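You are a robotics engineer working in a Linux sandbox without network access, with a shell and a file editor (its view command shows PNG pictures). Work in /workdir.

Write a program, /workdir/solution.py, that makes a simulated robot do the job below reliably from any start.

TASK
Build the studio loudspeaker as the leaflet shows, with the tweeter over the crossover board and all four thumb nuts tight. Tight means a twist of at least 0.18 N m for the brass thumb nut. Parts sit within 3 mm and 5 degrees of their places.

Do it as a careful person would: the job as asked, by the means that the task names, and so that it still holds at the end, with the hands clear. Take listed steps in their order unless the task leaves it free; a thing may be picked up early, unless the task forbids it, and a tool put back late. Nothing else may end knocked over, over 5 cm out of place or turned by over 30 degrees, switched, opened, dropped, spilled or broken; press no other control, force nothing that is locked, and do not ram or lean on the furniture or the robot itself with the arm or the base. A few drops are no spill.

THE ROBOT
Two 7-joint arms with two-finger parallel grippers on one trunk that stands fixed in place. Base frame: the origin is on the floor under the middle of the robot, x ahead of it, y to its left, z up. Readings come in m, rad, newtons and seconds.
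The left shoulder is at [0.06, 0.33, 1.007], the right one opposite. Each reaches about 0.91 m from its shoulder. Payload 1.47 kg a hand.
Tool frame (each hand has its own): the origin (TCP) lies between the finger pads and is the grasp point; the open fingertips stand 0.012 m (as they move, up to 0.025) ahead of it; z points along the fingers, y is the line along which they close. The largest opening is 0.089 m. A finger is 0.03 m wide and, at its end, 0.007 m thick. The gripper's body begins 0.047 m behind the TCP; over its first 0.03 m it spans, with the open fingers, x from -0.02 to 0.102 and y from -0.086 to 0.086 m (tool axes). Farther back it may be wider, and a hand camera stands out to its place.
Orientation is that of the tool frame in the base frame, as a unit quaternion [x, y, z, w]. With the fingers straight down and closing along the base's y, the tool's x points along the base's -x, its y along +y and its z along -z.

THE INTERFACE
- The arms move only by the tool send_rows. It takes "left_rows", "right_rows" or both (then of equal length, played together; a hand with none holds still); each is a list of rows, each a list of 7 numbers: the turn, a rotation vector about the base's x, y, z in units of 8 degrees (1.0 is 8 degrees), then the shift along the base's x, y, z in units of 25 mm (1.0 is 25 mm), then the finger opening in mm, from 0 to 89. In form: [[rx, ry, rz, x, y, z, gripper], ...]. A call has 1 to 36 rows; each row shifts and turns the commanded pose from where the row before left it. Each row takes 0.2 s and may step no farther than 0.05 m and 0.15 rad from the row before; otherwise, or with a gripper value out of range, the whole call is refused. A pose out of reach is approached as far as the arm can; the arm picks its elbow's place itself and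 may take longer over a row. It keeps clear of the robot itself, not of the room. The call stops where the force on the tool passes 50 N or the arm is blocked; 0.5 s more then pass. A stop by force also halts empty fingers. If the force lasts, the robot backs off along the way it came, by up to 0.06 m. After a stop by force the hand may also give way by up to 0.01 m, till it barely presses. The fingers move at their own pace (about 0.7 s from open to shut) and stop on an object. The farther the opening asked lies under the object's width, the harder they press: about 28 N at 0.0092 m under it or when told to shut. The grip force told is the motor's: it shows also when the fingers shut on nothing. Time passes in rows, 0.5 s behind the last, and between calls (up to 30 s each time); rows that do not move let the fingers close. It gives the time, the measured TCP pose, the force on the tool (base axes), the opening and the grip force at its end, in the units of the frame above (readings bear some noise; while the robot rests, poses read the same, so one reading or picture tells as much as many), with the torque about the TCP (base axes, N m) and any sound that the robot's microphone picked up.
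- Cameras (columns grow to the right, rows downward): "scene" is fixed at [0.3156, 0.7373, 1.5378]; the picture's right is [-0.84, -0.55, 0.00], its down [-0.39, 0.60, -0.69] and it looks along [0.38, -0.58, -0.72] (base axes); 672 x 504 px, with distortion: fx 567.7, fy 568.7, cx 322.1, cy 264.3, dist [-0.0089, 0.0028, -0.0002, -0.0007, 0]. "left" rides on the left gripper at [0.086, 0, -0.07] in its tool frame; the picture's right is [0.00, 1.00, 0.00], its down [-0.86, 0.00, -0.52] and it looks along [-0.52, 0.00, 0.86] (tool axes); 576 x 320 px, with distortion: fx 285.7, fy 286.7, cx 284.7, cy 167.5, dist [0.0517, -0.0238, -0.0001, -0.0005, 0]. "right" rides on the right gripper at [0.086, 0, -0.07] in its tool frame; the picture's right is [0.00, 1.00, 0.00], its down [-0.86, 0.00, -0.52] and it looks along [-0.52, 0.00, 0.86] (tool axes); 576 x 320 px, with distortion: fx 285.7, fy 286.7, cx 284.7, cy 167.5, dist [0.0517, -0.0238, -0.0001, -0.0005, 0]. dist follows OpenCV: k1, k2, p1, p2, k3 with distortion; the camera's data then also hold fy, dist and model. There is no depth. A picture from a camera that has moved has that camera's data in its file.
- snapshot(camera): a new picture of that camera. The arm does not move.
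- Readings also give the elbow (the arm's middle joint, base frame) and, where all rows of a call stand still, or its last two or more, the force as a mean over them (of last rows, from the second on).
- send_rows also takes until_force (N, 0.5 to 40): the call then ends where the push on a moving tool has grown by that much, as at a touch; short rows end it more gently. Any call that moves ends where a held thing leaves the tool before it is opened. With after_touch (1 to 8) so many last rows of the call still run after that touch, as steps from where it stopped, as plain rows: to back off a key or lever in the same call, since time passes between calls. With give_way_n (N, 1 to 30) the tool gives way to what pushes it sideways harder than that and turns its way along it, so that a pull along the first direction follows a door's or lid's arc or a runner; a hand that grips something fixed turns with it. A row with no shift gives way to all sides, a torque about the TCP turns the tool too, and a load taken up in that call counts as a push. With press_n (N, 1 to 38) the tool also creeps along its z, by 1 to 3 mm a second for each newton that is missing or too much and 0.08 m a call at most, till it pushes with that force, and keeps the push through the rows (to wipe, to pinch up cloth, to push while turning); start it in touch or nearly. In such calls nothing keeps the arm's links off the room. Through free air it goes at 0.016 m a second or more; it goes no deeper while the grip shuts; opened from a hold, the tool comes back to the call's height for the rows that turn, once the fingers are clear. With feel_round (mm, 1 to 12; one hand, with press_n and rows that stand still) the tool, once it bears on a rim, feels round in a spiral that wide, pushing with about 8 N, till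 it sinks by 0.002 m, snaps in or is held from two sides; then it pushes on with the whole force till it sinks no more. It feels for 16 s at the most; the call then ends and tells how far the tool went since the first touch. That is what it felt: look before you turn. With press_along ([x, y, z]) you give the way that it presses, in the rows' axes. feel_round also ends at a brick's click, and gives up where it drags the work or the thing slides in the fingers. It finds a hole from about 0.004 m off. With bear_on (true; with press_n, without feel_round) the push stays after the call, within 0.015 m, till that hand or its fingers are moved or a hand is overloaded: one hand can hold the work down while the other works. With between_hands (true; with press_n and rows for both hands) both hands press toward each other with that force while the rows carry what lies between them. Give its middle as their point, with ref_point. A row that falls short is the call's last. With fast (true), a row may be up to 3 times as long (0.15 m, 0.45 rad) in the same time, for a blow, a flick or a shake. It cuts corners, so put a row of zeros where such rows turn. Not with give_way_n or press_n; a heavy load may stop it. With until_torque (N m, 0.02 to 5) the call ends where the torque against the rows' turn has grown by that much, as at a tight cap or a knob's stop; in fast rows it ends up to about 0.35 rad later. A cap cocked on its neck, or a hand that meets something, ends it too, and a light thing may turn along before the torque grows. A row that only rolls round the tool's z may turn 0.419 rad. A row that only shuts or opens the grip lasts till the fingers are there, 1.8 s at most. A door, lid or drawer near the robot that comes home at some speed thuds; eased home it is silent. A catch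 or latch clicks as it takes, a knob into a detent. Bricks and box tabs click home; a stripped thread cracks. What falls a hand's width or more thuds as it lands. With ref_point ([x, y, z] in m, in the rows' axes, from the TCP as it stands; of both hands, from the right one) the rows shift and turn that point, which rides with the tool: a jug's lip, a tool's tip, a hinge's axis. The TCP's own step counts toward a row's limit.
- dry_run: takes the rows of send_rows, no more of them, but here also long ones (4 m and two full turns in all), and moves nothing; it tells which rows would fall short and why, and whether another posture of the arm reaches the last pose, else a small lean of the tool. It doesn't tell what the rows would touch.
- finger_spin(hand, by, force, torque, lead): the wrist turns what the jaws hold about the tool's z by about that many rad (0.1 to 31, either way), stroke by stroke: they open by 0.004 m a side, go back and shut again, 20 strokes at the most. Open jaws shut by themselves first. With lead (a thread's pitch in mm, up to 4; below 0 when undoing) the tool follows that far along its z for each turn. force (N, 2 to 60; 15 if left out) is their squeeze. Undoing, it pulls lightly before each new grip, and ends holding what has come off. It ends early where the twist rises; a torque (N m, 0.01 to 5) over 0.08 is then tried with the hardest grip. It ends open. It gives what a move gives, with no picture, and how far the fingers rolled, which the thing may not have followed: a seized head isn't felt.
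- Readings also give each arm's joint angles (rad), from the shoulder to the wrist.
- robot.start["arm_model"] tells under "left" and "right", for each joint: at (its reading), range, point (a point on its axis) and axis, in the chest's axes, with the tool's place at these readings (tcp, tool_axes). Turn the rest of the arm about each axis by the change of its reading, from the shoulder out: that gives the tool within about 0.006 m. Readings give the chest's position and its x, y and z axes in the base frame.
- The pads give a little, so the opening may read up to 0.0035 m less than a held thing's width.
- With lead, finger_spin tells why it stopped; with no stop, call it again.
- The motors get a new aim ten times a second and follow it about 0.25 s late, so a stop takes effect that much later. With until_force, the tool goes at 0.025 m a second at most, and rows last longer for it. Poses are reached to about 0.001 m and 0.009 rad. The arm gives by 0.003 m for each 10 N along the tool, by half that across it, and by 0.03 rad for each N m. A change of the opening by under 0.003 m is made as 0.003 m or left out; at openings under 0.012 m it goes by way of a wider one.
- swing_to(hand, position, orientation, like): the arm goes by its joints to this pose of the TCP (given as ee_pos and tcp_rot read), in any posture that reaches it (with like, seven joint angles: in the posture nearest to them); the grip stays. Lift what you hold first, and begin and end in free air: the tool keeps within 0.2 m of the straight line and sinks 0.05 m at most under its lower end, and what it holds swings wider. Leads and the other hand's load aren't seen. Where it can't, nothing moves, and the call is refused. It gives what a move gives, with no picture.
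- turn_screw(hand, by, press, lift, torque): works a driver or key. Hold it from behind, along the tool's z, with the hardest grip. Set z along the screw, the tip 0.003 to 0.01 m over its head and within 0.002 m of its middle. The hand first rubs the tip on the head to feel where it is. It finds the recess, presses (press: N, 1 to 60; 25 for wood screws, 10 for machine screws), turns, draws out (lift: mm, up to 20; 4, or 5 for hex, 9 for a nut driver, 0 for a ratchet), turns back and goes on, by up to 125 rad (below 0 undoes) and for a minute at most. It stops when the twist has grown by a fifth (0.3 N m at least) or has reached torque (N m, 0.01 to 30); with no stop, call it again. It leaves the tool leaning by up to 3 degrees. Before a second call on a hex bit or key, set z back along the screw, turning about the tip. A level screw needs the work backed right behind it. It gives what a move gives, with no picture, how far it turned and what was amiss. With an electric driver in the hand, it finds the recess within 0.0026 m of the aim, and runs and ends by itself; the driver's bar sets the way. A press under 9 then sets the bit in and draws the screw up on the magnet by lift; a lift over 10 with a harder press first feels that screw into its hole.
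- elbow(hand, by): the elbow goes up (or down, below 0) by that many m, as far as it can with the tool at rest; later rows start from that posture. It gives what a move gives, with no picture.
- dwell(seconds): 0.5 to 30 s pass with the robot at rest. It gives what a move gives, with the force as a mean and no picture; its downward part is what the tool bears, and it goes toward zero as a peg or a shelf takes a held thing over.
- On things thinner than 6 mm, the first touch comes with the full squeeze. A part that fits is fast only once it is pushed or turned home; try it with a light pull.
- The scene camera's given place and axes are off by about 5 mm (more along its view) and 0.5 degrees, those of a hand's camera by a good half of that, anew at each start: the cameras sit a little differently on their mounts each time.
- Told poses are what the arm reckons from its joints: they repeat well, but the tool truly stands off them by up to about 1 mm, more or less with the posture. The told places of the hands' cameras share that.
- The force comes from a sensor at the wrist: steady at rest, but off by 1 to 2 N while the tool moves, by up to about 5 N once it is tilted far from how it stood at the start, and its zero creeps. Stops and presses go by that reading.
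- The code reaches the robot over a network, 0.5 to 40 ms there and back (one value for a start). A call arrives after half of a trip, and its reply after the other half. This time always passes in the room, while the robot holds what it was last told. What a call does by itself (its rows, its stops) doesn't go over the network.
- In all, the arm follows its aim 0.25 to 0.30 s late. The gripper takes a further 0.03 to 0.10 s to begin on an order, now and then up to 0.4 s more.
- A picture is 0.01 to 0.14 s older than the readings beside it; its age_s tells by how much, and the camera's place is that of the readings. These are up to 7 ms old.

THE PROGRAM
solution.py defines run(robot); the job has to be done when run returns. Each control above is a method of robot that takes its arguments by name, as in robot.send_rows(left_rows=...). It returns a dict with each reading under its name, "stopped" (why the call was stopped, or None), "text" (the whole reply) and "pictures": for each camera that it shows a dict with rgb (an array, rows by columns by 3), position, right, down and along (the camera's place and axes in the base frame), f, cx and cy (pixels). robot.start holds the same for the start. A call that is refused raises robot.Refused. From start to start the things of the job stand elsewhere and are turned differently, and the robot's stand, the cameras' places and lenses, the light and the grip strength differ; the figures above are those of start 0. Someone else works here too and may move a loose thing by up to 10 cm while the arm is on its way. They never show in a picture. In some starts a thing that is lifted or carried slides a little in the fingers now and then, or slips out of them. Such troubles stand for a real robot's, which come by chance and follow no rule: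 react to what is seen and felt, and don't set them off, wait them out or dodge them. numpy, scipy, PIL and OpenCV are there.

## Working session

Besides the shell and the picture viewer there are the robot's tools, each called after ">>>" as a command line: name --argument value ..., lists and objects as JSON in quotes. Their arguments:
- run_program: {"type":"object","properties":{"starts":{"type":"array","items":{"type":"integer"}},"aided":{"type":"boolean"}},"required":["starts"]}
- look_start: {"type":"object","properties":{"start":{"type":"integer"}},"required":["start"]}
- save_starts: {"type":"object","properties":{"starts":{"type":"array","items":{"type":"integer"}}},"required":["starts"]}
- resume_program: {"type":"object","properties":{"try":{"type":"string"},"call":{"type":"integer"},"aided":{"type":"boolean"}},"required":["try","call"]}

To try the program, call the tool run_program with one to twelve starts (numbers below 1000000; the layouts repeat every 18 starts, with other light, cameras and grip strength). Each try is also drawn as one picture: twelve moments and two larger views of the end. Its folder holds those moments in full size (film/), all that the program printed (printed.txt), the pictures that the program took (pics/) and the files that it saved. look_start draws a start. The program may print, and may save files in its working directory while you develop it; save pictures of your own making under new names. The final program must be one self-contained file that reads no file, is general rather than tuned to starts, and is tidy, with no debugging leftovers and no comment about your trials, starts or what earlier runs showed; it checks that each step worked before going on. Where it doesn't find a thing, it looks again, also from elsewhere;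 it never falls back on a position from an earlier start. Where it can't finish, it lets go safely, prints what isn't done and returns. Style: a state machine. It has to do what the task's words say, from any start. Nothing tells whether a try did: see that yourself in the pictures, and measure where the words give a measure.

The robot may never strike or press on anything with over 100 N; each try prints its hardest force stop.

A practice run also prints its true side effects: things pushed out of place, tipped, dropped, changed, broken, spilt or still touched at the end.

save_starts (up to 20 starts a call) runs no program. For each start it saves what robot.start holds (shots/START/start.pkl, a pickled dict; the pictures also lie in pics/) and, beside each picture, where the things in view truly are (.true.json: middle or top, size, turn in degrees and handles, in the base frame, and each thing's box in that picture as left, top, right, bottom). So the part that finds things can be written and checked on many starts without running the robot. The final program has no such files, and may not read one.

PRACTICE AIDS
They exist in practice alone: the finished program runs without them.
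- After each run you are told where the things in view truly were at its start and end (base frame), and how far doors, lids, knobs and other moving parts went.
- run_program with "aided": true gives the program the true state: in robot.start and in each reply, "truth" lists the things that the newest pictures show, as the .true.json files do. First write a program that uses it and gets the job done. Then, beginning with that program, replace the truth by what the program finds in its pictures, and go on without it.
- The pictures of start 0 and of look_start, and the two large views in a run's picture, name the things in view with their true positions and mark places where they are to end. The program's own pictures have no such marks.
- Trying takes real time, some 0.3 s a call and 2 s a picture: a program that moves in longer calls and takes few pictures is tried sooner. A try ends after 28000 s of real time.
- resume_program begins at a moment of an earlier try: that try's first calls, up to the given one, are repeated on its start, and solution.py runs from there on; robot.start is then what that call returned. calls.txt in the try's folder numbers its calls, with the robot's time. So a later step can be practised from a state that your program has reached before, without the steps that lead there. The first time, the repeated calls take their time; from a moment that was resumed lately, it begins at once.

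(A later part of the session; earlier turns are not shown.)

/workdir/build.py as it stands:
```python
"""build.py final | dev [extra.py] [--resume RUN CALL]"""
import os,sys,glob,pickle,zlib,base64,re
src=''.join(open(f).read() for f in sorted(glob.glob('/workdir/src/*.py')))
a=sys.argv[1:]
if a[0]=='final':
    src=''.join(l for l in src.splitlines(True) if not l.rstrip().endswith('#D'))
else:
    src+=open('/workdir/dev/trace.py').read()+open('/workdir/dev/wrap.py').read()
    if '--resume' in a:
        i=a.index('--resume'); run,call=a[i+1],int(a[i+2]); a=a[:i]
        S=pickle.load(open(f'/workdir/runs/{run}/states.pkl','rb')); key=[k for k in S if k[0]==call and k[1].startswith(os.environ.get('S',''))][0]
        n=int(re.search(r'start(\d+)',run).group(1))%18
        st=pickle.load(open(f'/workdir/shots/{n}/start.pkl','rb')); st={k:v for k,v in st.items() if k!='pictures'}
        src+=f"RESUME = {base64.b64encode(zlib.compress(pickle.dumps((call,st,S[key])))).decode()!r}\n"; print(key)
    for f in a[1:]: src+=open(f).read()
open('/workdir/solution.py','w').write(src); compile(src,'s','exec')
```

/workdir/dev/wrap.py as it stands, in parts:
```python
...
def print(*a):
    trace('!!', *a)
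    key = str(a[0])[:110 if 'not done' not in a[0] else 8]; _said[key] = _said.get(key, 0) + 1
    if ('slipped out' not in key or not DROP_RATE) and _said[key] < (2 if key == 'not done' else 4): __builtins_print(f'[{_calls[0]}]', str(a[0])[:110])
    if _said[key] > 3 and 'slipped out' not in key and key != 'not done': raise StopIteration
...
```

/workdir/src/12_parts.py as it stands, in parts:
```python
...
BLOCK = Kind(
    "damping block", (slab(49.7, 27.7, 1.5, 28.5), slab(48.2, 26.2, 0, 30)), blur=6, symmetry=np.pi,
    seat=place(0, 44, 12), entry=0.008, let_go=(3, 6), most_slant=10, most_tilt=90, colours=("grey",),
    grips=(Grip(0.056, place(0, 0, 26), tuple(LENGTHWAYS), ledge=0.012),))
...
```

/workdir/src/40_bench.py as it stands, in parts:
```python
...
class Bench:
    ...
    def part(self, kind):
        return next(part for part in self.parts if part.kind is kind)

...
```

>>> run_program --starts '[99,100,101,102,103,104,105,106,107,108,109,110]'

```text
start 99: the program ran to its end; ended at 1800 s after 593 calls; force stops 0; side effects: none; picture: runs/043_start99/film.png
truly, at the start (base frame, m): crossover board middle [0.55, 0.186, 0.769], turned 57.0 degrees; damping block middle [0.536, -0.21, 0.767], turned -149.0 degrees; baffle board middle [0.735, 0.245, 0.774], turned -90.0 degrees; woofer middle [0.571, 0.4, 0.784], turned 121.0 degrees; tweeter middle [0.52, -0.368, 0.769], turned 81.0 degrees; bass port tube middle [0.509, -0.048, 0.78], turned 145.0 degrees; loudspeaker face plate middle [0.735, -0.305, 0.772], turned -90.0 degrees; brass thumb nut middle [0.506, 0.012, 0.761], turned -139.0 degrees; brass thumb nut middle [0.592, -0.301, 0.761], turned -39.0 degrees; brass thumb nut middle [0.516, 0.282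, 0.761], turned -111.0 degrees; brass thumb nut middle [0.6, 0.01, 0.761], turned 33.0 degrees; loudspeaker kit board middle [0.655, -0.03, 0.754], turned -90.0 degrees
truly, at the end (base frame, m): baffle board middle [0.627, -0.048, 0.844], turned -90.0 degrees; woofer middle [0.627, -0.011, 0.842], turned 76.0 degrees; tweeter middle [0.65, -0.105, 0.847], turned 95.0 degrees; bass port tube middle [0.594, -0.104, 0.836], turned 144.0 degrees; loudspeaker face plate middle [0.627, -0.048, 0.857], turned -91.0 degrees; brass thumb nut middle [0.684, 0.048, 0.87], turned 83.0 degrees; brass thumb nut middle [0.683, -0.144, 0.87], turned -73.0 degrees; brass thumb nut middle [0.571, -0.143, 0.87], turned 174.0 degrees; brass thumb nut middle [0.572, 0.049, 0.87], turned -143.0 degrees; loudspeaker cabinet middle [0.628, -0.047, 0.814], turned -90.0 degrees; blue patch lead middle [0.805, 0.589, 0.743]

start 100: the program ran to its end; ended at 1970 s after 668 calls; force stops 0; side effects: none; picture: runs/043_start100/film.png
truly, at the start (base frame, m): crossover board middle [0.546, 0.111, 0.769], turned 76.0 degrees; damping block middle [0.614, -0.362, 0.767], turned -176.0 degrees; baffle board middle [0.735, 0.195, 0.774], turned -90.0 degrees; woofer middle [0.589, 0.333, 0.784], turned 83.0 degrees; tweeter middle [0.522, -0.354, 0.769], turned -6.0 degrees; bass port tube middle [0.488, 0.3, 0.78], turned 61.0 degrees; loudspeaker face plate middle [0.735, -0.355, 0.772], turned -90.0 degrees; brass thumb nut middle [0.56, -0.217, 0.761], turned -163.0 degrees; brass thumb nut middle [0.527, -0.085, 0.761], turned -62.0 degrees; brass thumb nut middle [0.549, -0.136, 0.761], turned 165.0 degrees; brass thumb nut middle [0.826, -0.102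, 0.761], turned -108.0 degrees; loudspeaker kit board middle [0.655, -0.08, 0.754], turned -90.0 degrees; loudspeaker cabinet middle [0.717, -0.08, 0.814], turned -90.0 degrees
truly, at the end (base frame, m): baffle board middle [0.613, -0.131, 0.844], turned -90.0 degrees; woofer middle [0.614, -0.092, 0.842], turned 52.0 degrees; tweeter middle [0.636, -0.187, 0.847], turned 10.0 degrees; bass port tube middle [0.58, -0.187, 0.836], turned 76.0 degrees; loudspeaker face plate middle [0.613, -0.13, 0.857], turned -91.0 degrees; brass thumb nut middle [0.67, -0.034, 0.87], turned 143.0 degrees; brass thumb nut middle [0.668, -0.226, 0.87], turned -175.0 degrees; brass thumb nut middle [0.558, -0.034, 0.87], turned 129.0 degrees; brass thumb nut middle [0.556, -0.226, 0.87], turned -154.0 degrees; loudspeaker cabinet middle [0.613, -0.13, 0.814], turned -90.0 degrees; blue patch lead middle [0.805, 0.539, 0.743]; loudspeaker kit board middle [0.655, -0.08, 0.754], turned -90.0 degrees

start 101: the program ran to its end; ended at 2000 s after 702 calls; force stops 0; side effects: none; picture: runs/043_start101/film.png
truly, at the start (base frame, m): crossover board middle [0.578, 0.242, 0.769], turned 60.0 degrees; damping block middle [0.525, -0.198, 0.767], turned -136.0 degrees; baffle board middle [0.735, 0.295, 0.774], turned -90.0 degrees; woofer middle [0.57, 0.429, 0.784], turned -124.0 degrees; tweeter middle [0.609, -0.348, 0.769], turned -90.0 degrees; bass port tube middle [0.599, 0.107, 0.78], turned -105.0 degrees; loudspeaker face plate middle [0.735, -0.255, 0.772], turned -90.0 degrees; brass thumb nut middle [0.509, 0.154, 0.761], turned 64.0 degrees; brass thumb nut middle [0.509, 0.09, 0.761], turned -53.0 degrees; brass thumb nut middle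 [0.595, -0.113, 0.761], turned -84.0 degrees; brass thumb nut middle [0.559, -0.009, 0.761], turned 85.0 degrees
truly, at the end (base frame, m): baffle board middle [0.638, -0.002, 0.844], turned -90.0 degrees; woofer middle [0.639, 0.036, 0.842], turned 76.0 degrees; tweeter middle [0.661, -0.058, 0.847], turned -61.0 degrees; bass port tube middle [0.605, -0.058, 0.836], turned -120.0 degrees; loudspeaker face plate middle [0.638, -0.001, 0.857], turned -90.0 degrees; brass thumb nut middle [0.694, 0.094, 0.87], turned -53.0 degrees; brass thumb nut middle [0.582, -0.098, 0.87], turned -173.0 degrees; brass thumb nut middle [0.694, -0.098, 0.87], turned -122.0 degrees; brass thumb nut middle [0.582, 0.094, 0.87], turned -29.0 degrees
set_down: the held thing has slipped out
fit: the held thing has slipped out

start 102: the program ran to its end; ended at 1927 s after 661 calls; force stops 0; side effects: none; picture: runs/043_start102/film.png
truly, at the start (base frame, m): crossover board middle [0.537, 0.238, 0.769], turned 92.0 degrees; damping block middle [0.531, -0.197, 0.767], turned -58.0 degrees; baffle board middle [0.735, 0.295, 0.774], turned -90.0 degrees; woofer middle [0.578, 0.459, 0.784], turned 86.0 degrees; tweeter middle [0.583, -0.331, 0.769], turned 57.0 degrees; bass port tube middle [0.606, 0.033, 0.78], turned -10.0 degrees; loudspeaker face plate middle [0.735, -0.255, 0.772], turned -90.0 degrees; brass thumb nut middle [0.493, 0.07, 0.761], turned -17.0 degrees; brass thumb nut middle [0.487, -0.093, 0.761], turned -6.0 degrees; brass thumb nut middle [0.598, -0.047, 0.761], turned -148.0 degrees; brass thumb nut middle [0.564, -0.108, 0.761], turned 159.0 degrees
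truly, at the end (base frame, m): baffle board middle [0.635, -0.002, 0.844], turned -90.0 degrees; woofer middle [0.636, 0.036, 0.842], turned 41.0 degrees; tweeter middle [0.659, -0.057, 0.847], turned 87.0 degrees; bass port tube middle [0.602, -0.057, 0.836], turned 5.0 degrees; loudspeaker face plate middle [0.635, -0.002, 0.857], turned -90.0 degrees; brass thumb nut middle [0.58, 0.094, 0.87], turned -53.0 degrees; brass thumb nut middle [0.692, 0.093, 0.87], turned -80.0 degrees; brass thumb nut middle [0.58, -0.098, 0.87], turned 109.0 degrees; brass thumb nut middle [0.692, -0.099, 0.87], turned 62.0 degrees

start 103: the program ran to its end; ended at 1976 s after 693 calls; force stops 0; side effects: none; picture: runs/043_start103/film.png
truly, at the start (base frame, m): crossover board middle [0.593, 0.307, 0.769], turned 79.0 degrees; damping block middle [0.535, -0.133, 0.767], turned 45.0 degrees; baffle board middle [0.735, 0.395, 0.774], turned -90.0 degrees; woofer middle [0.565, 0.46, 0.784], turned -90.0 degrees; tweeter middle [0.605, -0.29, 0.769], turned -160.0 degrees; bass port tube middle [0.542, 0.058, 0.78], turned -118.0 degrees; loudspeaker face plate middle [0.735, -0.155, 0.772], turned -90.0 degrees; brass thumb nut middle [0.592, 0.126, 0.761], turned -106.0 degrees; brass thumb nut middle [0.481, 0.26, 0.761], turned -156.0 degrees; brass thumb nut middle [0.626, -0.14, 0.761], turned 53.0 degrees; brass thumb nut middle [0.516, 0.204, 0.761], turned -38.0 degrees
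truly, at the end (base frame, m): baffle board middle [0.603, 0.074, 0.844], turned -90.0 degrees; woofer middle [0.603, 0.111, 0.842], turned -120.0 degrees; tweeter middle [0.626, 0.018, 0.847], turned -130.0 degrees; bass port tube middle [0.57, 0.018, 0.836], turned -133.0 degrees; loudspeaker face plate middle [0.602, 0.074, 0.857], turned -90.0 degrees; brass thumb nut middle [0.659, -0.022, 0.87], turned -141.0 degrees; brass thumb nut middle [0.546, 0.17, 0.87], turned 169.0 degrees; brass thumb nut middle [0.547, -0.022, 0.87], turned 69.0 degrees; brass thumb nut middle [0.658, 0.17, 0.87], turned -145.0 degrees; loudspeaker cabinet middle [0.603, 0.074, 0.814], turned -90.0 degrees; loudspeaker kit board middle [0.655, 0.12, 0.754], turned -90.0 degrees; effects pedal box middle [0.637, -0.67, 0.764], turned -94.0 degrees; cassette pack middle [0.725, -0.65, 0.775], turned -87.0 degrees
slide: the cabinet met something on its way

start 104: the program ran to its end; ended at 1942 s after 683 calls; force stops 0; side effects: none; picture: runs/043_start104/film.png
truly, at the start (base frame, m): crossover board middle [0.563, 0.17, 0.769], turned -90.0 degrees; damping block middle [0.581, -0.254, 0.767], turned 58.0 degrees; baffle board middle [0.735, 0.245, 0.774], turned -90.0 degrees; woofer middle [0.565, 0.31, 0.784], turned -90.0 degrees; tweeter middle [0.6, -0.402, 0.769], turned 19.0 degrees; bass port tube middle [0.517, 0.103, 0.78], turned 93.0 degrees; loudspeaker face plate middle [0.735, -0.305, 0.772], turned -90.0 degrees; brass thumb nut middle [0.636, 0.171, 0.761], turned 87.0 degrees; brass thumb nut middle [0.515, -0.079, 0.761], turned -22.0 degrees; brass thumb nut middle [0.531, -0.139, 0.761], turned 125.0 degrees; brass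 thumb nut middle [0.61, 0.09, 0.761], turned 69.0 degrees
truly, at the end (base frame, m): baffle board middle [0.611, -0.055, 0.844], turned -90.0 degrees; woofer middle [0.611, -0.017, 0.842], turned -120.0 degrees; tweeter middle [0.634, -0.111, 0.847], turned 49.0 degrees; bass port tube middle [0.578, -0.11, 0.836], turned 48.0 degrees; loudspeaker face plate middle [0.611, -0.055, 0.857], turned -91.0 degrees; brass thumb nut middle [0.668, 0.041, 0.87], turned -32.0 degrees; brass thumb nut middle [0.555, -0.15, 0.87], turned -129.0 degrees; brass thumb nut middle [0.556, 0.042, 0.87], turned 84.0 degrees; brass thumb nut middle [0.667, -0.151, 0.87], turned -97.0 degrees; loudspeaker cabinet middle [0.611, -0.055, 0.814], turned -90.0 degrees; blue patch lead middle [0.805, 0.589, 0.743]

start 105: the program ran to its end; ended at 2150 s after 747 calls; force stops 0; side effects: none; picture: runs/043_start105/film.png
truly, at the start (base frame, m): crossover board middle [0.58, 0.24, 0.769], turned -102.0 degrees; damping block middle [0.56, -0.18, 0.767], turned -90.0 degrees; baffle board middle [0.735, 0.295, 0.774], turned -90.0 degrees; woofer middle [0.565, 0.36, 0.784], turned -90.0 degrees; tweeter middle [0.609, -0.288, 0.769], turned -127.0 degrees; bass port tube middle [0.588, 0.069, 0.78], turned -4.0 degrees; loudspeaker face plate middle [0.735, -0.255, 0.772], turned -90.0 degrees; brass thumb nut middle [0.536, -0.238, 0.761], turned 108.0 degrees; brass thumb nut middle [0.535, 0.035, 0.761], turned 116.0 degrees; brass thumb nut middle [0.501, 0.246, 0.761], turned 170.0 degrees; brass thumb nut middle [0.571, -0.118, 0.761], turned 161.0 degrees; loudspeaker kit board middle [0.655, 0.02, 0.754], turned -90.0 degrees; loudspeaker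 cabinet middle [0.717, 0.02, 0.814], turned -90.0 degrees
truly, at the end (base frame, m): baffle board middle [0.64, 0.005, 0.844], turned -89.0 degrees; woofer middle [0.64, 0.043, 0.842], turned -120.0 degrees; tweeter middle [0.664, -0.051, 0.847], turned -96.0 degrees; bass port tube middle [0.607, -0.051, 0.836], turned -34.0 degrees; loudspeaker face plate middle [0.639, 0.005, 0.857], turned -89.0 degrees; brass thumb nut middle [0.696, -0.09, 0.87], turned 72.0 degrees; brass thumb nut middle [0.584, -0.091, 0.87], turned 9.0 degrees; brass thumb nut middle [0.694, 0.102, 0.87], turned 51.0 degrees; brass thumb nut middle [0.582, 0.101, 0.87], turned -152.0 degrees

start 106: the program ran to its end; ended at 1923 s after 654 calls; force stops 0; side effects: none; picture: runs/043_start106/film.png
truly, at the start (base frame, m): crossover board middle [0.521, 0.215, 0.769], turned 65.0 degrees; damping block middle [0.583, -0.408, 0.767], turned 96.0 degrees; baffle board middle [0.735, 0.295, 0.774], turned -90.0 degrees; woofer middle [0.531, 0.454, 0.784], turned 172.0 degrees; tweeter middle [0.594, -0.297, 0.769], turned 127.0 degrees; bass port tube middle [0.6, 0.116, 0.78], turned -144.0 degrees; loudspeaker face plate middle [0.735, -0.255, 0.772], turned -90.0 degrees; brass thumb nut middle [0.576, -0.103, 0.761], turned 12.0 degrees; brass thumb nut middle [0.481, -0.13, 0.761], turned -79.0 degrees; brass thumb nut middle [0.825, -0.073, 0.761], turned -67.0 degrees; brass thumb nut middle [0.502, 0.027, 0.761], turned -171.0 degrees; loudspeaker kit board middle [0.655, 0.02, 0.754], turned -90.0 degrees; loudspeaker cabinet middle [0.717, 0.02, 0.814], turned -90.0 degrees
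truly, at the end (base frame, m): baffle board middle [0.636, 0.004, 0.844], turned -90.0 degrees; woofer middle [0.637, 0.042, 0.842], turned 124.0 degrees; tweeter middle [0.659, -0.052, 0.847], turned 157.0 degrees; bass port tube middle [0.603, -0.052, 0.836], turned -145.0 degrees; loudspeaker face plate middle [0.636, 0.005, 0.857], turned -90.0 degrees; brass thumb nut middle [0.692, -0.091, 0.87], turned 2.0 degrees; brass thumb nut middle [0.692, 0.101, 0.87], turned -154.0 degrees; brass thumb nut middle [0.58, 0.101, 0.87], turned 39.0 degrees; brass thumb nut middle [0.58, -0.091, 0.87], turned 61.0 degrees

start 107: the program ran to its end; ended at 1970 s after 657 calls; force stops 0; side effects: none; picture: runs/043_start107/film.png
truly, at the start (base frame, m): crossover board middle [0.576, 0.249, 0.769], turned 158.0 degrees; damping block middle [0.515, 0.129, 0.767], turned -177.0 degrees; baffle board middle [0.735, 0.345, 0.774], turned -90.0 degrees; woofer middle [0.553, 0.49, 0.784], turned -5.0 degrees; tweeter middle [0.594, -0.288, 0.769], turned -135.0 degrees; bass port tube middle [0.601, 0.371, 0.78], turned 91.0 degrees; loudspeaker face plate middle [0.735, -0.205, 0.772], turned -90.0 degrees; brass thumb nut middle [0.62, -0.172, 0.761], turned 24.0 degrees; brass thumb nut middle [0.579, 0.13, 0.761], turned -170.0 degrees; brass thumb nut middle [0.502, -0.265, 0.761], turned 75.0 degrees; loudspeaker kit board middle [0.655, 0.07, 0.754], turned -90.0 degrees
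truly, at the end (base frame, m): baffle board middle [0.629, 0.028, 0.844], turned -90.0 degrees; woofer middle [0.629, 0.066, 0.842], turned -51.0 degrees; tweeter middle [0.652, -0.028, 0.847], turned -100.0 degrees; bass port tube middle [0.596, -0.028, 0.836], turned 60.0 degrees; loudspeaker face plate middle [0.629, 0.028, 0.857], turned -90.0 degrees; brass thumb nut middle [0.573, 0.125, 0.87], turned 151.0 degrees; brass thumb nut middle [0.684, -0.067, 0.87], turned 8.0 degrees; brass thumb nut middle [0.685, 0.125, 0.87], turned 97.0 degrees; brass thumb nut middle [0.572, -0.067, 0.87], turned 90.0 degrees; loudspeaker cabinet middle [0.628, 0.029, 0.814], turned -90.0 degrees; loudspeaker kit board middle [0.655, 0.07, 0.754], turned -90.0 degrees

start 108: the program ran to its end; ended at 1881 s after 632 calls; force stops 0; side effects: none; picture: runs/043_start108/film.png
truly, at the start (base frame, m): crossover board middle [0.584, 0.353, 0.769], turned 79.0 degrees; damping block middle [0.535, -0.014, 0.767], turned 3.0 degrees; baffle board middle [0.735, 0.395, 0.774], turned -90.0 degrees; woofer middle [0.565, 0.46, 0.784], turned -90.0 degrees; tweeter middle [0.522, -0.198, 0.769], turned 51.0 degrees; bass port tube middle [0.501, 0.1, 0.78], turned -31.0 degrees; loudspeaker face plate middle [0.735, -0.155, 0.772], turned -90.0 degrees; brass thumb nut middle [0.639, -0.154, 0.761], turned 0.0 degrees; brass thumb nut middle [0.598, -0.135, 0.761], turned -88.0 degrees; brass thumb nut middle [0.481, 0.194, 0.761], turned 178.0 degrees; brass thumb nut middle [0.546, -0.105, 0.761], turned 139.0 degrees; loudspeaker kit board middle [0.655, 0.12, 0.754], turned -90.0 degrees; loudspeaker cabinet middle [0.717, 0.12, 0.814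], turned -90.0 degrees
truly, at the end (base frame, m): baffle board middle [0.613, 0.071, 0.844], turned -90.0 degrees; woofer middle [0.613, 0.11, 0.842], turned -119.0 degrees; tweeter middle [0.637, 0.016, 0.847], turned 66.0 degrees; bass port tube middle [0.581, 0.016, 0.836], turned -166.0 degrees; loudspeaker face plate middle [0.613, 0.072, 0.857], turned -90.0 degrees; brass thumb nut middle [0.668, -0.024, 0.87], turned 16.0 degrees; brass thumb nut middle [0.556, -0.024, 0.87], turned -77.0 degrees; brass thumb nut middle [0.669, 0.168, 0.87], turned 49.0 degrees; brass thumb nut middle [0.557, 0.168, 0.87], turned 176.0 degrees; loudspeaker cabinet middle [0.613, 0.072, 0.814], turned -90.0 degrees; loudspeaker kit board middle [0.655, 0.12, 0.754], turned -90.0 degrees
fit: the held thing has slipped out

start 109: the program ran to its end; ended at 1878 s after 670 calls; force stops 0; side effects: none; picture: runs/043_start109/film.png
truly, at the start (base frame, m): crossover board middle [0.563, 0.32, 0.769], turned -90.0 degrees; damping block middle [0.55, -0.114, 0.767], turned 35.0 degrees; baffle board middle [0.735, 0.395, 0.774], turned -90.0 degrees; woofer middle [0.578, 0.558, 0.784], turned 56.0 degrees; tweeter middle [0.521, -0.256, 0.769], turned 6.0 degrees; bass port tube middle [0.559, 0.13, 0.78], turned 169.0 degrees; loudspeaker face plate middle [0.735, -0.155, 0.772], turned -90.0 degrees; brass thumb nut middle [0.53, 0.181, 0.761], turned -176.0 degrees; brass thumb nut middle [0.535, 0.064, 0.761], turned -94.0 degrees; brass thumb nut middle [0.564, -0.011, 0.761], turned 148.0 degrees; brass thumb nut middle [0.595, -0.29, 0.761], turned -57.0 degrees; loudspeaker kit board middle [0.655, 0.12, 0.754], turned -90.0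 degrees; loudspeaker cabinet middle [0.717, 0.12, 0.814], turned -90.0 degrees
truly, at the end (base frame, m): baffle board middle [0.599, 0.108, 0.844], turned -90.0 degrees; woofer middle [0.598, 0.146, 0.842], turned 11.0 degrees; tweeter middle [0.622, 0.052, 0.847], turned 22.0 degrees; bass port tube middle [0.566, 0.052, 0.836], turned 153.0 degrees; loudspeaker face plate middle [0.598, 0.107, 0.857], turned -90.0 degrees; brass thumb nut middle [0.654, 0.203, 0.87], turned 80.0 degrees; brass thumb nut middle [0.543, 0.011, 0.87], turned -152.0 degrees; brass thumb nut middle [0.542, 0.203, 0.87], turned 91.0 degrees; brass thumb nut middle [0.655, 0.011, 0.87], turned -58.0 degrees; loudspeaker cabinet middle [0.598, 0.107, 0.814], turned -90.0 degrees; loudspeaker kit board middle [0.655, 0.12, 0.754], turned -90.0 degrees

start 110: the program ran to its end; ended at 2083 s after 705 calls; force stops 0; side effects: none; picture: runs/043_start110/film.png
truly, at the start (base frame, m): crossover board middle [0.583, -0.094, 0.769], turned 168.0 degrees; damping block middle [0.587, -0.244, 0.767], turned -62.0 degrees; baffle board middle [0.735, 0.245, 0.774], turned -90.0 degrees; woofer middle [0.527, 0.392, 0.784], turned -106.0 degrees; tweeter middle [0.579, -0.451, 0.769], turned -84.0 degrees; bass port tube middle [0.488, -0.051, 0.78], turned -11.0 degrees; loudspeaker face plate middle [0.735, -0.305, 0.772], turned -90.0 degrees; brass thumb nut middle [0.542, 0.025, 0.761], turned -63.0 degrees; brass thumb nut middle [0.483, -0.235, 0.761], turned -159.0 degrees; brass thumb nut middle [0.762, -0.17, 0.761], turned 91.0 degrees; brass thumb nut middle [0.492, -0.191, 0.761], turned 8.0 degrees; loudspeaker kit board middle [0.655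, -0.03, 0.754], turned -90.0 degrees
truly, at the end (base frame, m): baffle board middle [0.573, -0.05, 0.844], turned -91.0 degrees; woofer middle [0.574, -0.012, 0.842], turned -137.0 degrees; tweeter middle [0.595, -0.107, 0.847], turned -39.0 degrees; bass port tube middle [0.54, -0.105, 0.836], turned -19.0 degrees; loudspeaker face plate middle [0.573, -0.05, 0.857], turned -91.0 degrees; brass thumb nut middle [0.63, 0.046, 0.87], turned 170.0 degrees; brass thumb nut middle [0.628, -0.146, 0.87], turned 150.0 degrees; brass thumb nut middle [0.516, -0.145, 0.87], turned 98.0 degrees; brass thumb nut middle [0.518, 0.047, 0.87], turned -75.0 degrees; loudspeaker cabinet middle [0.573, -0.049, 0.814], turned -91.0 degrees; blue patch lead middle [0.805, 0.589, 0.743]
set_down: the held thing has slipped out
```

```bash
cd /workdir && cp solution.py my/final_043.py && cp -r src my/src_ctx10b && ls runs/043_start103 && for r in runs/043_*; do echo $r $(cat $r/printed.txt | tr '\n' ';'); done; head -5 runs/043_start103/calls.txt | cut -c1-300; grep -n -i "until_force\": 20\|until_force=20\|until_force': 20" runs/043_start103/calls.txt | cut -c1-400
```

```text
calls.txt
film
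film.png
pics
printed.txt
solution.py
runs/043_start100
runs/043_start101 set_down: the held thing has slipped out;fit: the held thing has slipped out;
runs/043_start102
runs/043_start103 slide: the cabinet met something on its way;
runs/043_start104
runs/043_start105
runs/043_start106
runs/043_start107
runs/043_start108 fit: the held thing has slipped out;
runs/043_start109
runs/043_start110 set_down: the held thing has slipped out;
runs/043_start99
1 3.3 s swing_to
2 6.8 s send_rows
3 6.8 s snapshot
4 9.4 s send_rows
5 9.4 s snapshot
```

View /workdir/runs/043_start103/film.png

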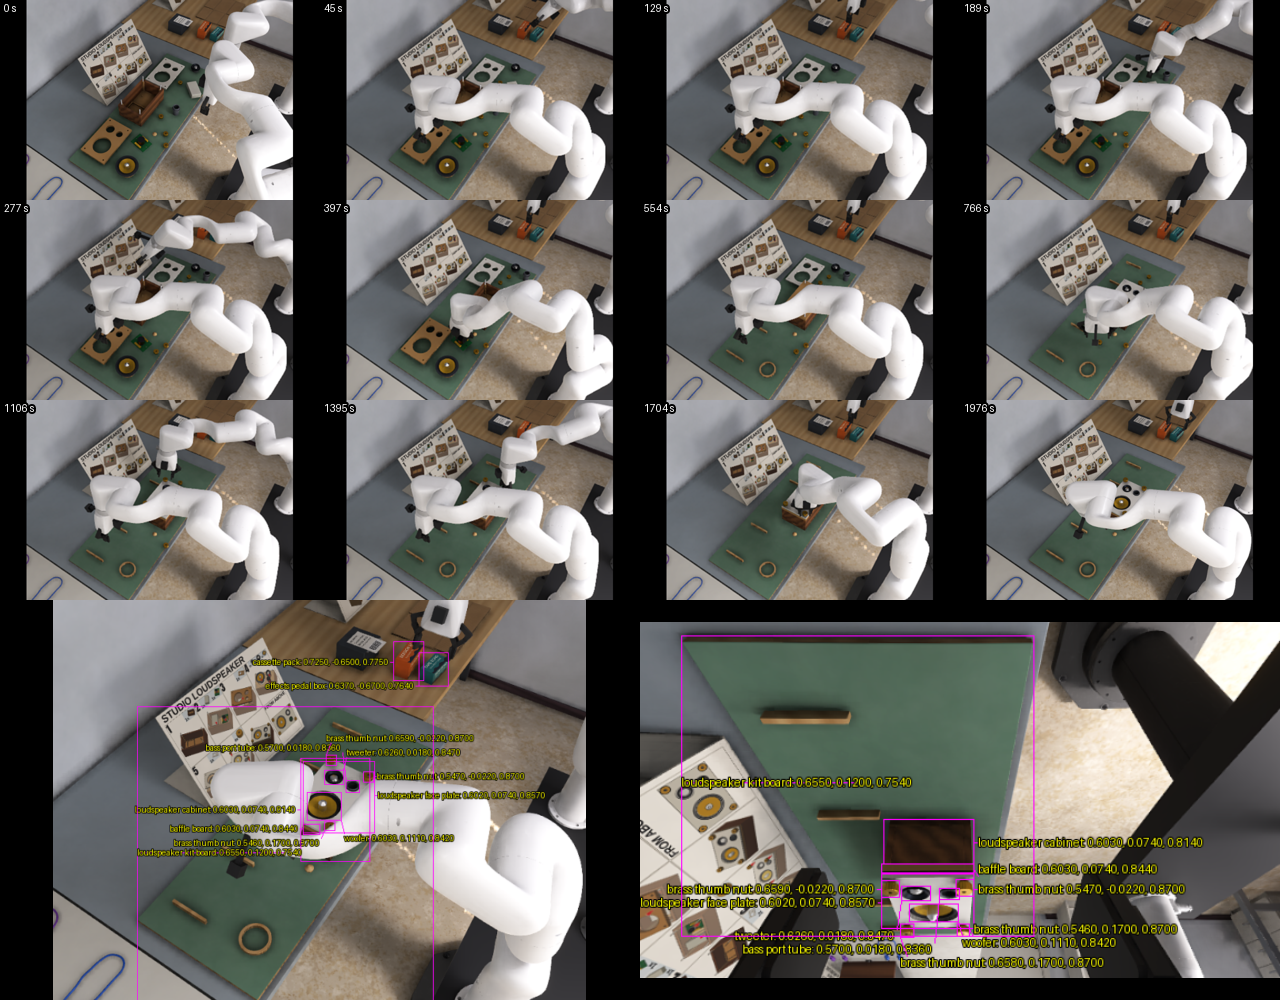

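```bash
cd /workdir && grep -v "send_rows$\|snapshot$" runs/043_start103/calls.txt | head -20 | cut -c1-250; awk '$2>230 && $2<400' runs/043_start103/calls.txt | tr '\n' ';' | sed 's/ s send_rows//g; s/ s snapshot/P/g' ; ls runs/043_start103/pics | grep png | head -70 | tr '\n' ' '
```

```text
1 3.3 s swing_to
8 14.3 s swing_to
209 445.4 s swing_to
423 880.8 s finger_spin
424 928.7 s finger_spin
458 1050.1 s finger_spin
459 1098.5 s finger_spin
497 1224.5 s finger_spin
498 1272.4 s finger_spin
533 1394.5 s finger_spin
534 1443.0 s finger_spin
551 1522.9 s finger_spin
562 1588.7 s finger_spin
575 1644.2 s finger_spin
589 1704.0 s finger_spin
599 1732.2 s finger_spin
612 1766.8 s finger_spin
623 1796.7 s finger_spin
634 1830.7 s finger_spin
647 1860.9 s finger_spin
94 230.1;95 231.8;96 233.1;97 233.2P;98 242.5;99 242.5P;100 244.4;101 246.3;102 246.4P;103 248.0;104 254.7;105 255.8;106 257.2;107 258.6;108 259.9;109 261.3;110 262.1;111 263.2;112 263.2P;113 264.5;114 265.2;115 269.6;116 269.6P;117 272.1;118 276.7;119 276.7P;120 281.6;121 284.0;122 284.0P;123 286.5;124 290.1;125 290.1P;126 299.0;127 303.4;128 303.4P;129 305.5;130 307.4;131 307.4P;132 309.1;133 315.8;134 316.9;135 324.5;136 325.9;137 327.2;138 328.6;139 329.7;140 329.7P;141 335.4;142 335.5P;143 337.1;144 339.1;145 339.1P;146 340.4;147 344.3;148 345.5;149 346.8;150 347.9;151 353.0;152 353.0P;153 356.4;154 357.1;155 358.1;156 359.0;157 359.9;158 360.0P;159 363.1;160 364.1;161 365.4;162 366.9;163 367.9;164 370.5;165 370.5P;166 373.7;167 373.7P;168 376.3;169 376.3P;170 384.4;171 384.4P;172 386.1;173 388.1;174 388.1P;175 389.4;176 390.4;177 394.5;178 395.7;179 397.0;180 398.1;000_left.png 000_right.png 000_scene.png 004_left.png 006_left.png 008_left.png 012_right.png 015_right.png 017_right.png 020_left.png 022_left.png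 025_left.png 027_left.png 032_right.png 034_right.png 037_right.png 039_right.png 044_left.png 046_left.png 049_left.png 051_left.png 055_right.png 059_right.png 066_right.png 074_right.png 077_right.png 080_right.png 089_right.png 096_right.png 100_left.png 103_left.png 110_left.png 118_left.png 120_left.png 124_left.png 135_left.png 139_left.png 143_right.png 146_left.png 149_right.png 153_left.png 156_left.png 166_left.png 169_left.png 172_left.png 179_left.png 186_left.png 193_left.png 195_left.png 198_left.png 200_left.png 203_left.png 212_left.png 218_left.png 226_left.png 234_left.png 236_left.png 238_left.png 243_left.png 245_left.png 248_left.png 255_left.png 261_left.png 268_left.png 270_left.png 273_left.png 275_left.png 278_left.png 286_left.png 290_left.png 
```

```bash
cd /workdir && cat dev/x_short.py; cat > dev/x_slide.py <<'E'
def STOP(job): return bool(job.bench.part(BLOCK).seat)
E
python3 build.py dev dev/x_slide.py
```

```text
def STOP(job): return job.state in (State.TIGHTEN,)
Assembly.run_down = lambda self: ([setattr(p, 'gap', 0.0) for p in self.bench.parts], State.CHOOSE)[1]
```

>>> run_program --starts '[103]'

```text
start 103: the program ran to its end; ended at 299 s after 138 calls; force stops 0; side effects: none; picture: runs/044_start103/film.png
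truly, at the start (base frame, m): crossover board middle [0.593, 0.307, 0.769], turned 79.0 degrees; damping block middle [0.535, -0.133, 0.767], turned 45.0 degrees; baffle board middle [0.735, 0.395, 0.774], turned -90.0 degrees; woofer middle [0.565, 0.46, 0.784], turned -90.0 degrees; tweeter middle [0.605, -0.29, 0.769], turned -160.0 degrees; bass port tube middle [0.542, 0.058, 0.78], turned -118.0 degrees; loudspeaker face plate middle [0.735, -0.155, 0.772], turned -90.0 degrees; brass thumb nut middle [0.592, 0.126, 0.761], turned -106.0 degrees; brass thumb nut middle [0.481, 0.26, 0.761], turned -156.0 degrees; brass thumb nut middle [0.626, -0.14, 0.761], turned 53.0 degrees; brass thumb nut middle [0.516, 0.204, 0.761], turned -38.0 degrees
truly, at the end (base frame, m): crossover board middle [0.593, 0.307, 0.769], turned 79.0 degrees; damping block middle [0.598, 0.148, 0.779], turned 90.0 degrees; baffle board middle [0.735, 0.395, 0.774], turned -90.0 degrees; woofer middle [0.565, 0.46, 0.784], turned -90.0 degrees; tweeter middle [0.605, -0.29, 0.769], turned -160.0 degrees; bass port tube middle [0.517, -0.255, 0.78], turned -148.0 degrees; loudspeaker face plate middle [0.735, -0.155, 0.772], turned -90.0 degrees; brass thumb nut middle [0.607, -0.209, 0.761], turned -135.0 degrees; brass thumb nut middle [0.481, 0.26, 0.761], turned -156.0 degrees; brass thumb nut middle [0.626, -0.14, 0.761], turned 53.0 degrees; brass thumb nut middle [0.502, 0.315, 0.761], turned -23.0 degrees; loudspeaker cabinet middle [0.597, 0.104, 0.814], turned -90.0 degrees; loudspeaker kit board middle [0.655, 0.12, 0.754], turned -90.0 degrees; cassette pack middle [0.725, -0.65, 0.775], turned -87.0 degrees; effects pedal box middle [0.637, -0.67, 0.764], turned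 -94.0 degrees; address label middle [0.87, -0.61, 0.815], turned -90.0 degrees
calls 138 pics 38 cpu 81
```

```bash
cd /workdir && grep -n "SLIDE" -B12 -A8 runs/044_start103/trace.txt | cut -c1-200 | tail -40; cd runs/043_start103/pics && python3 -c "
from PIL import Image
n=['103_left','110_left','118_left','120_left','124_left','135_left','139_left','143_right','146_left','149_right','153_left','156_left']
W=Image.new('RGB',(576*3,320*4))
for i,k in enumerate(n): W.paste(Image.open(k+'.png'),(576*(i%3),320*(i//3)))
W.resize((1440,1067)).save('/workdir/my/a.png')"
```

```text
45-[79] RELAY thumb nut (0.516,0.205,t0) left g0 h-15/0>h-0/0 ease 13.6 to (0.502,0.316,t0)
46-[79] == TAKE
47-[82]   look again 0.73 0.73 56 [ 0.01 -0.54 -0.05] 0
48-[85]   look again 0.7 0.61 114 [ 0.13  0.44 -0.2 ] 0
49-[88]   grip 0.026 27.9 [-0.3  0.2  0.1] [-0.3434 -0.4523  0.2296] [ 0.529  0.326 -0.258]
50-[89] == SET_DOWN
51-[89]   carry 12 20 20 23
52-[91]   load 0.76 46 [-0.1  -0.68  0.01] [-0.    0.03  0.  ]
53-[91]   load 0.93 44 [-0.6224 -0.6036  0.6936] [-0.03  1.72  0.  ]
54-[93]   set down [-0.3  0.2  0.3]
55-[98]   look again 0.79 0.79 56 [-0.06  0.08 -0.08] 0
56-[98] == CHOOSE
57:[98] SLIDE cabinet (0.717,0.121,t0) left g0 h-90/0>h-90/0 ease 12.2 to (0.594,0.104,t0)
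58-[98] == TAKE
59-[100]   look again 0.75 0.75 636 [-0.7  -0.19 -1.3 ] -0.26
60-[103]   look again 0.64 0.51 961 [ 0.29  0.42 -0.59] 0.18
61-[106]   grip 0.012 27.9 [ 0.7  0.  -0.1] [0.4384 0.3893 0.2392] [ 0.428  0.677 -0.117]
62:[106] == SLIDE
63-[107]   slid None [ 5.9  0.1 -0.4]
64-[112]   look again 0.55 0.55 538 [-0.5685  0.8775 -0.6385] -0.1
65-[112] == CHOOSE
66-[112] FIT damping block (0.534,-0.133,t0) left g0 h-45/0>h-0/0 ease 13.5 to (0.597,0.150,t0)
67-[112] == TAKE
68-[114]   look again 0.85 0.85 142 [-0.14  1.07 -0.04] -0.15
69-[117]   look again 0.62 0.44 282 [ 0.09  0.35 -0.05] 0.15
70-[121]   grip 0.0559 28.4 [ 0.   0.3 -0.1] [-0.17  0.18 -0.06] [ 0.827  0.857 -0.082]
```

View /workdir/my/a.png

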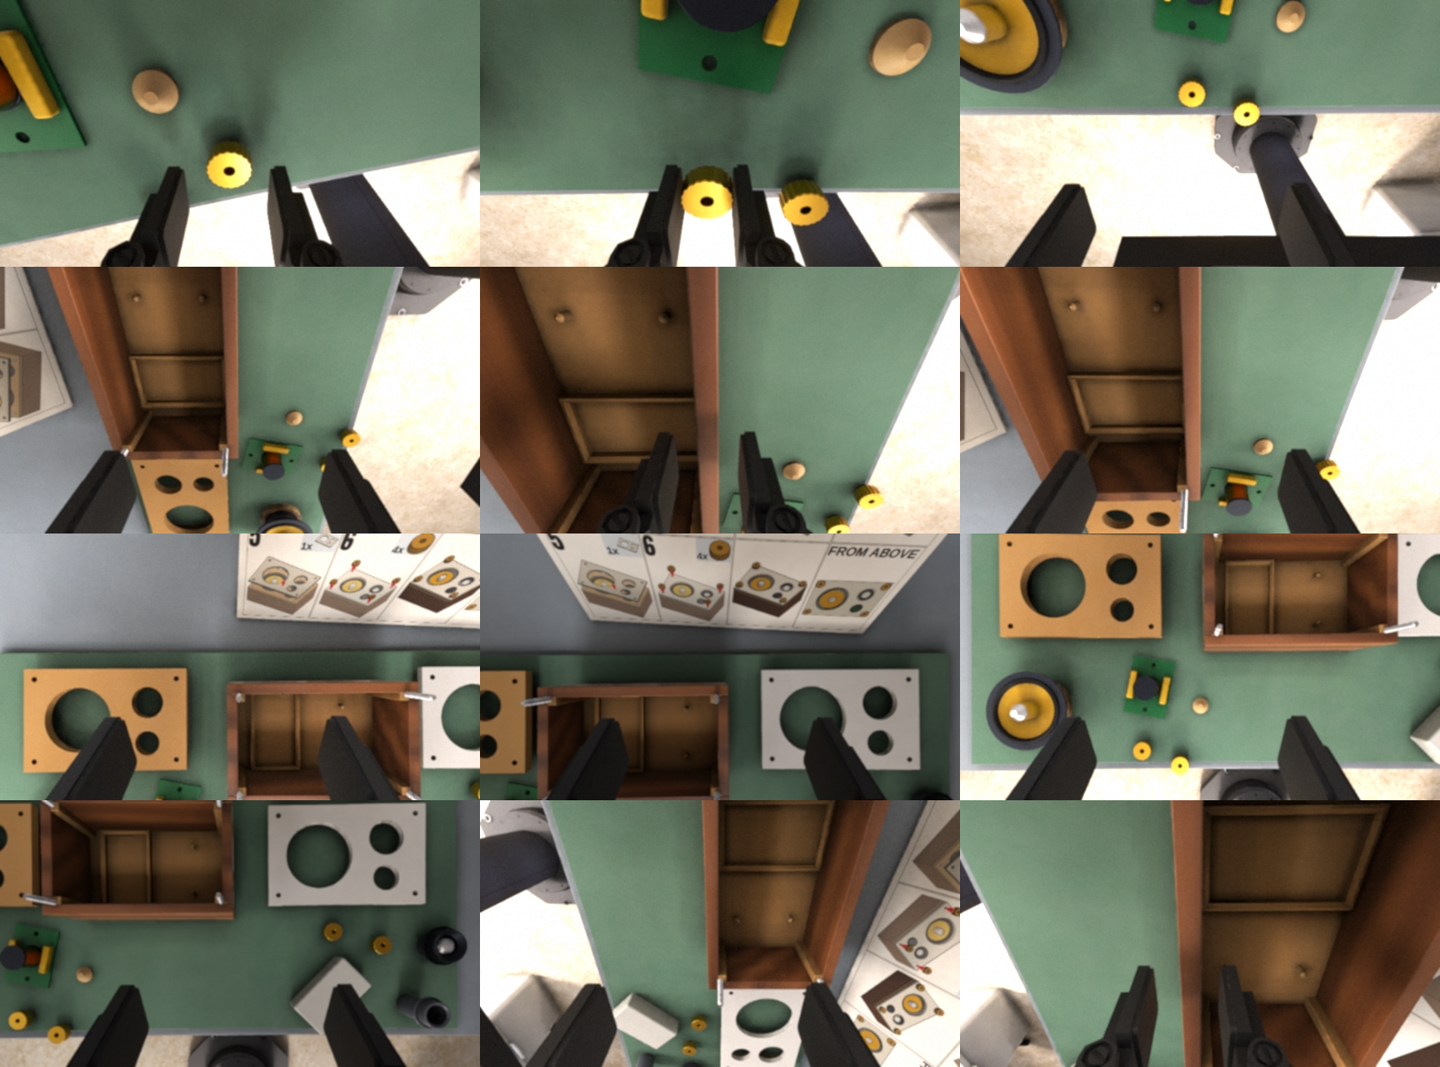

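```bash
cd /workdir && cat > solution.py <<'E'
def run(robot):
    print(robot.start["stopped"]); print(robot.start["text"][:1500])
E
```

```text
(no output)
```

>>> resume_program --try "043_start103" --call 106

```text
start 103: the program ran to its end; ended at 257 s after 0 calls; force stops 0; side effects: spk cabinet is still touched; picture: runs/045_start103/film.png
truly, at the start (base frame, m): crossover board middle [0.593, 0.307, 0.769], turned 79.0 degrees; damping block middle [0.535, -0.133, 0.767], turned 45.0 degrees; baffle board middle [0.735, 0.395, 0.774], turned -90.0 degrees; woofer middle [0.565, 0.46, 0.784], turned -90.0 degrees; tweeter middle [0.605, -0.29, 0.769], turned -160.0 degrees; bass port tube middle [0.542, 0.058, 0.78], turned -118.0 degrees; loudspeaker face plate middle [0.735, -0.155, 0.772], turned -90.0 degrees; brass thumb nut middle [0.592, 0.126, 0.761], turned -106.0 degrees; brass thumb nut middle [0.481, 0.26, 0.761], turned -156.0 degrees; brass thumb nut middle [0.626, -0.14, 0.761], turned 53.0 degrees; brass thumb nut middle [0.516, 0.204, 0.761], turned -38.0 degrees
truly, at the end (base frame, m): crossover board middle [0.593, 0.307, 0.769], turned 79.0 degrees; damping block middle [0.535, -0.133, 0.767], turned 45.0 degrees; baffle board middle [0.735, 0.395, 0.774], turned -90.0 degrees; woofer middle [0.565, 0.46, 0.784], turned -90.0 degrees; tweeter middle [0.605, -0.29, 0.769], turned -160.0 degrees; bass port tube middle [0.517, -0.254, 0.78], turned -148.0 degrees; loudspeaker face plate middle [0.735, -0.155, 0.772], turned -90.0 degrees; brass thumb nut middle [0.606, -0.21, 0.761], turned -136.0 degrees; brass thumb nut middle [0.481, 0.26, 0.761], turned -156.0 degrees; brass thumb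 nut middle [0.626, -0.14, 0.761], turned 53.0 degrees; brass thumb nut middle [0.502, 0.315, 0.761], turned -23.0 degrees; loudspeaker cabinet middle [0.716, 0.116, 0.814], turned -90.0 degrees; loudspeaker kit board middle [0.655, 0.12, 0.754], turned -90.0 degrees; loudspeaker leaflet middle [0.969, -0.001, 0.873], turned -93.0 degrees; cassette pack middle [0.725, -0.65, 0.775], turned -87.0 degrees; effects pedal box middle [0.637, -0.67, 0.764], turned -94.0 degrees
stopped in row 4 (left hand): the force on the tool changed by as much as was asked; the commanded pose now lies on the row's line, as far along as the tool got
t: 257.2
left_ee_pos: [0.652, 0.1166, 0.8321]
left_tcp_rot: [0.71, -0.705, 0.0, 0.001]
left_ft_force: [0.7, -3.6, -0.1]
left_wrist_torque: [-0.05, 0.02, 0.36]
left_opening: 0.012
left_grip_force: 27.9
left_joint angles: [0.403, 0.681, -0.077, 1.473, 0.059, 0.991, -1.253]
left_elbow: [0.268, 0.2451, 1.2019]
right_ee_pos: [0.6202, -0.4586, 1.0263]
right_tcp_rot: [1.0, -0.002, -0.002, -0.003]
right_ft_force: [-0.1, 0.5, -0.1]
right_wrist_torque: [-0.07, -0.02, 0.0]
right_opening: 0.0889
right_grip_force: 0.1
right_joint angles: [-0.038, 0.354, -0.239, 1.421, 0.087, 1.381, -0.278]
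right_elbow: [0.2089, -0.348, 1.264]
left joints allow a turn about the tool's z of: [2.094, -4.712]
chest position: [-0.0, -0.0, 1.0069]
chest axes: [[1.0, 0.0, 0.0], [0.0, 1.0, 0.0001], [0.0, -0.0001, 1.0]]
stopped in row 4 (left hand): the force on the tool changed by as much as was asked; the commanded pose now lies on the row's line, as far along as the tool got
```

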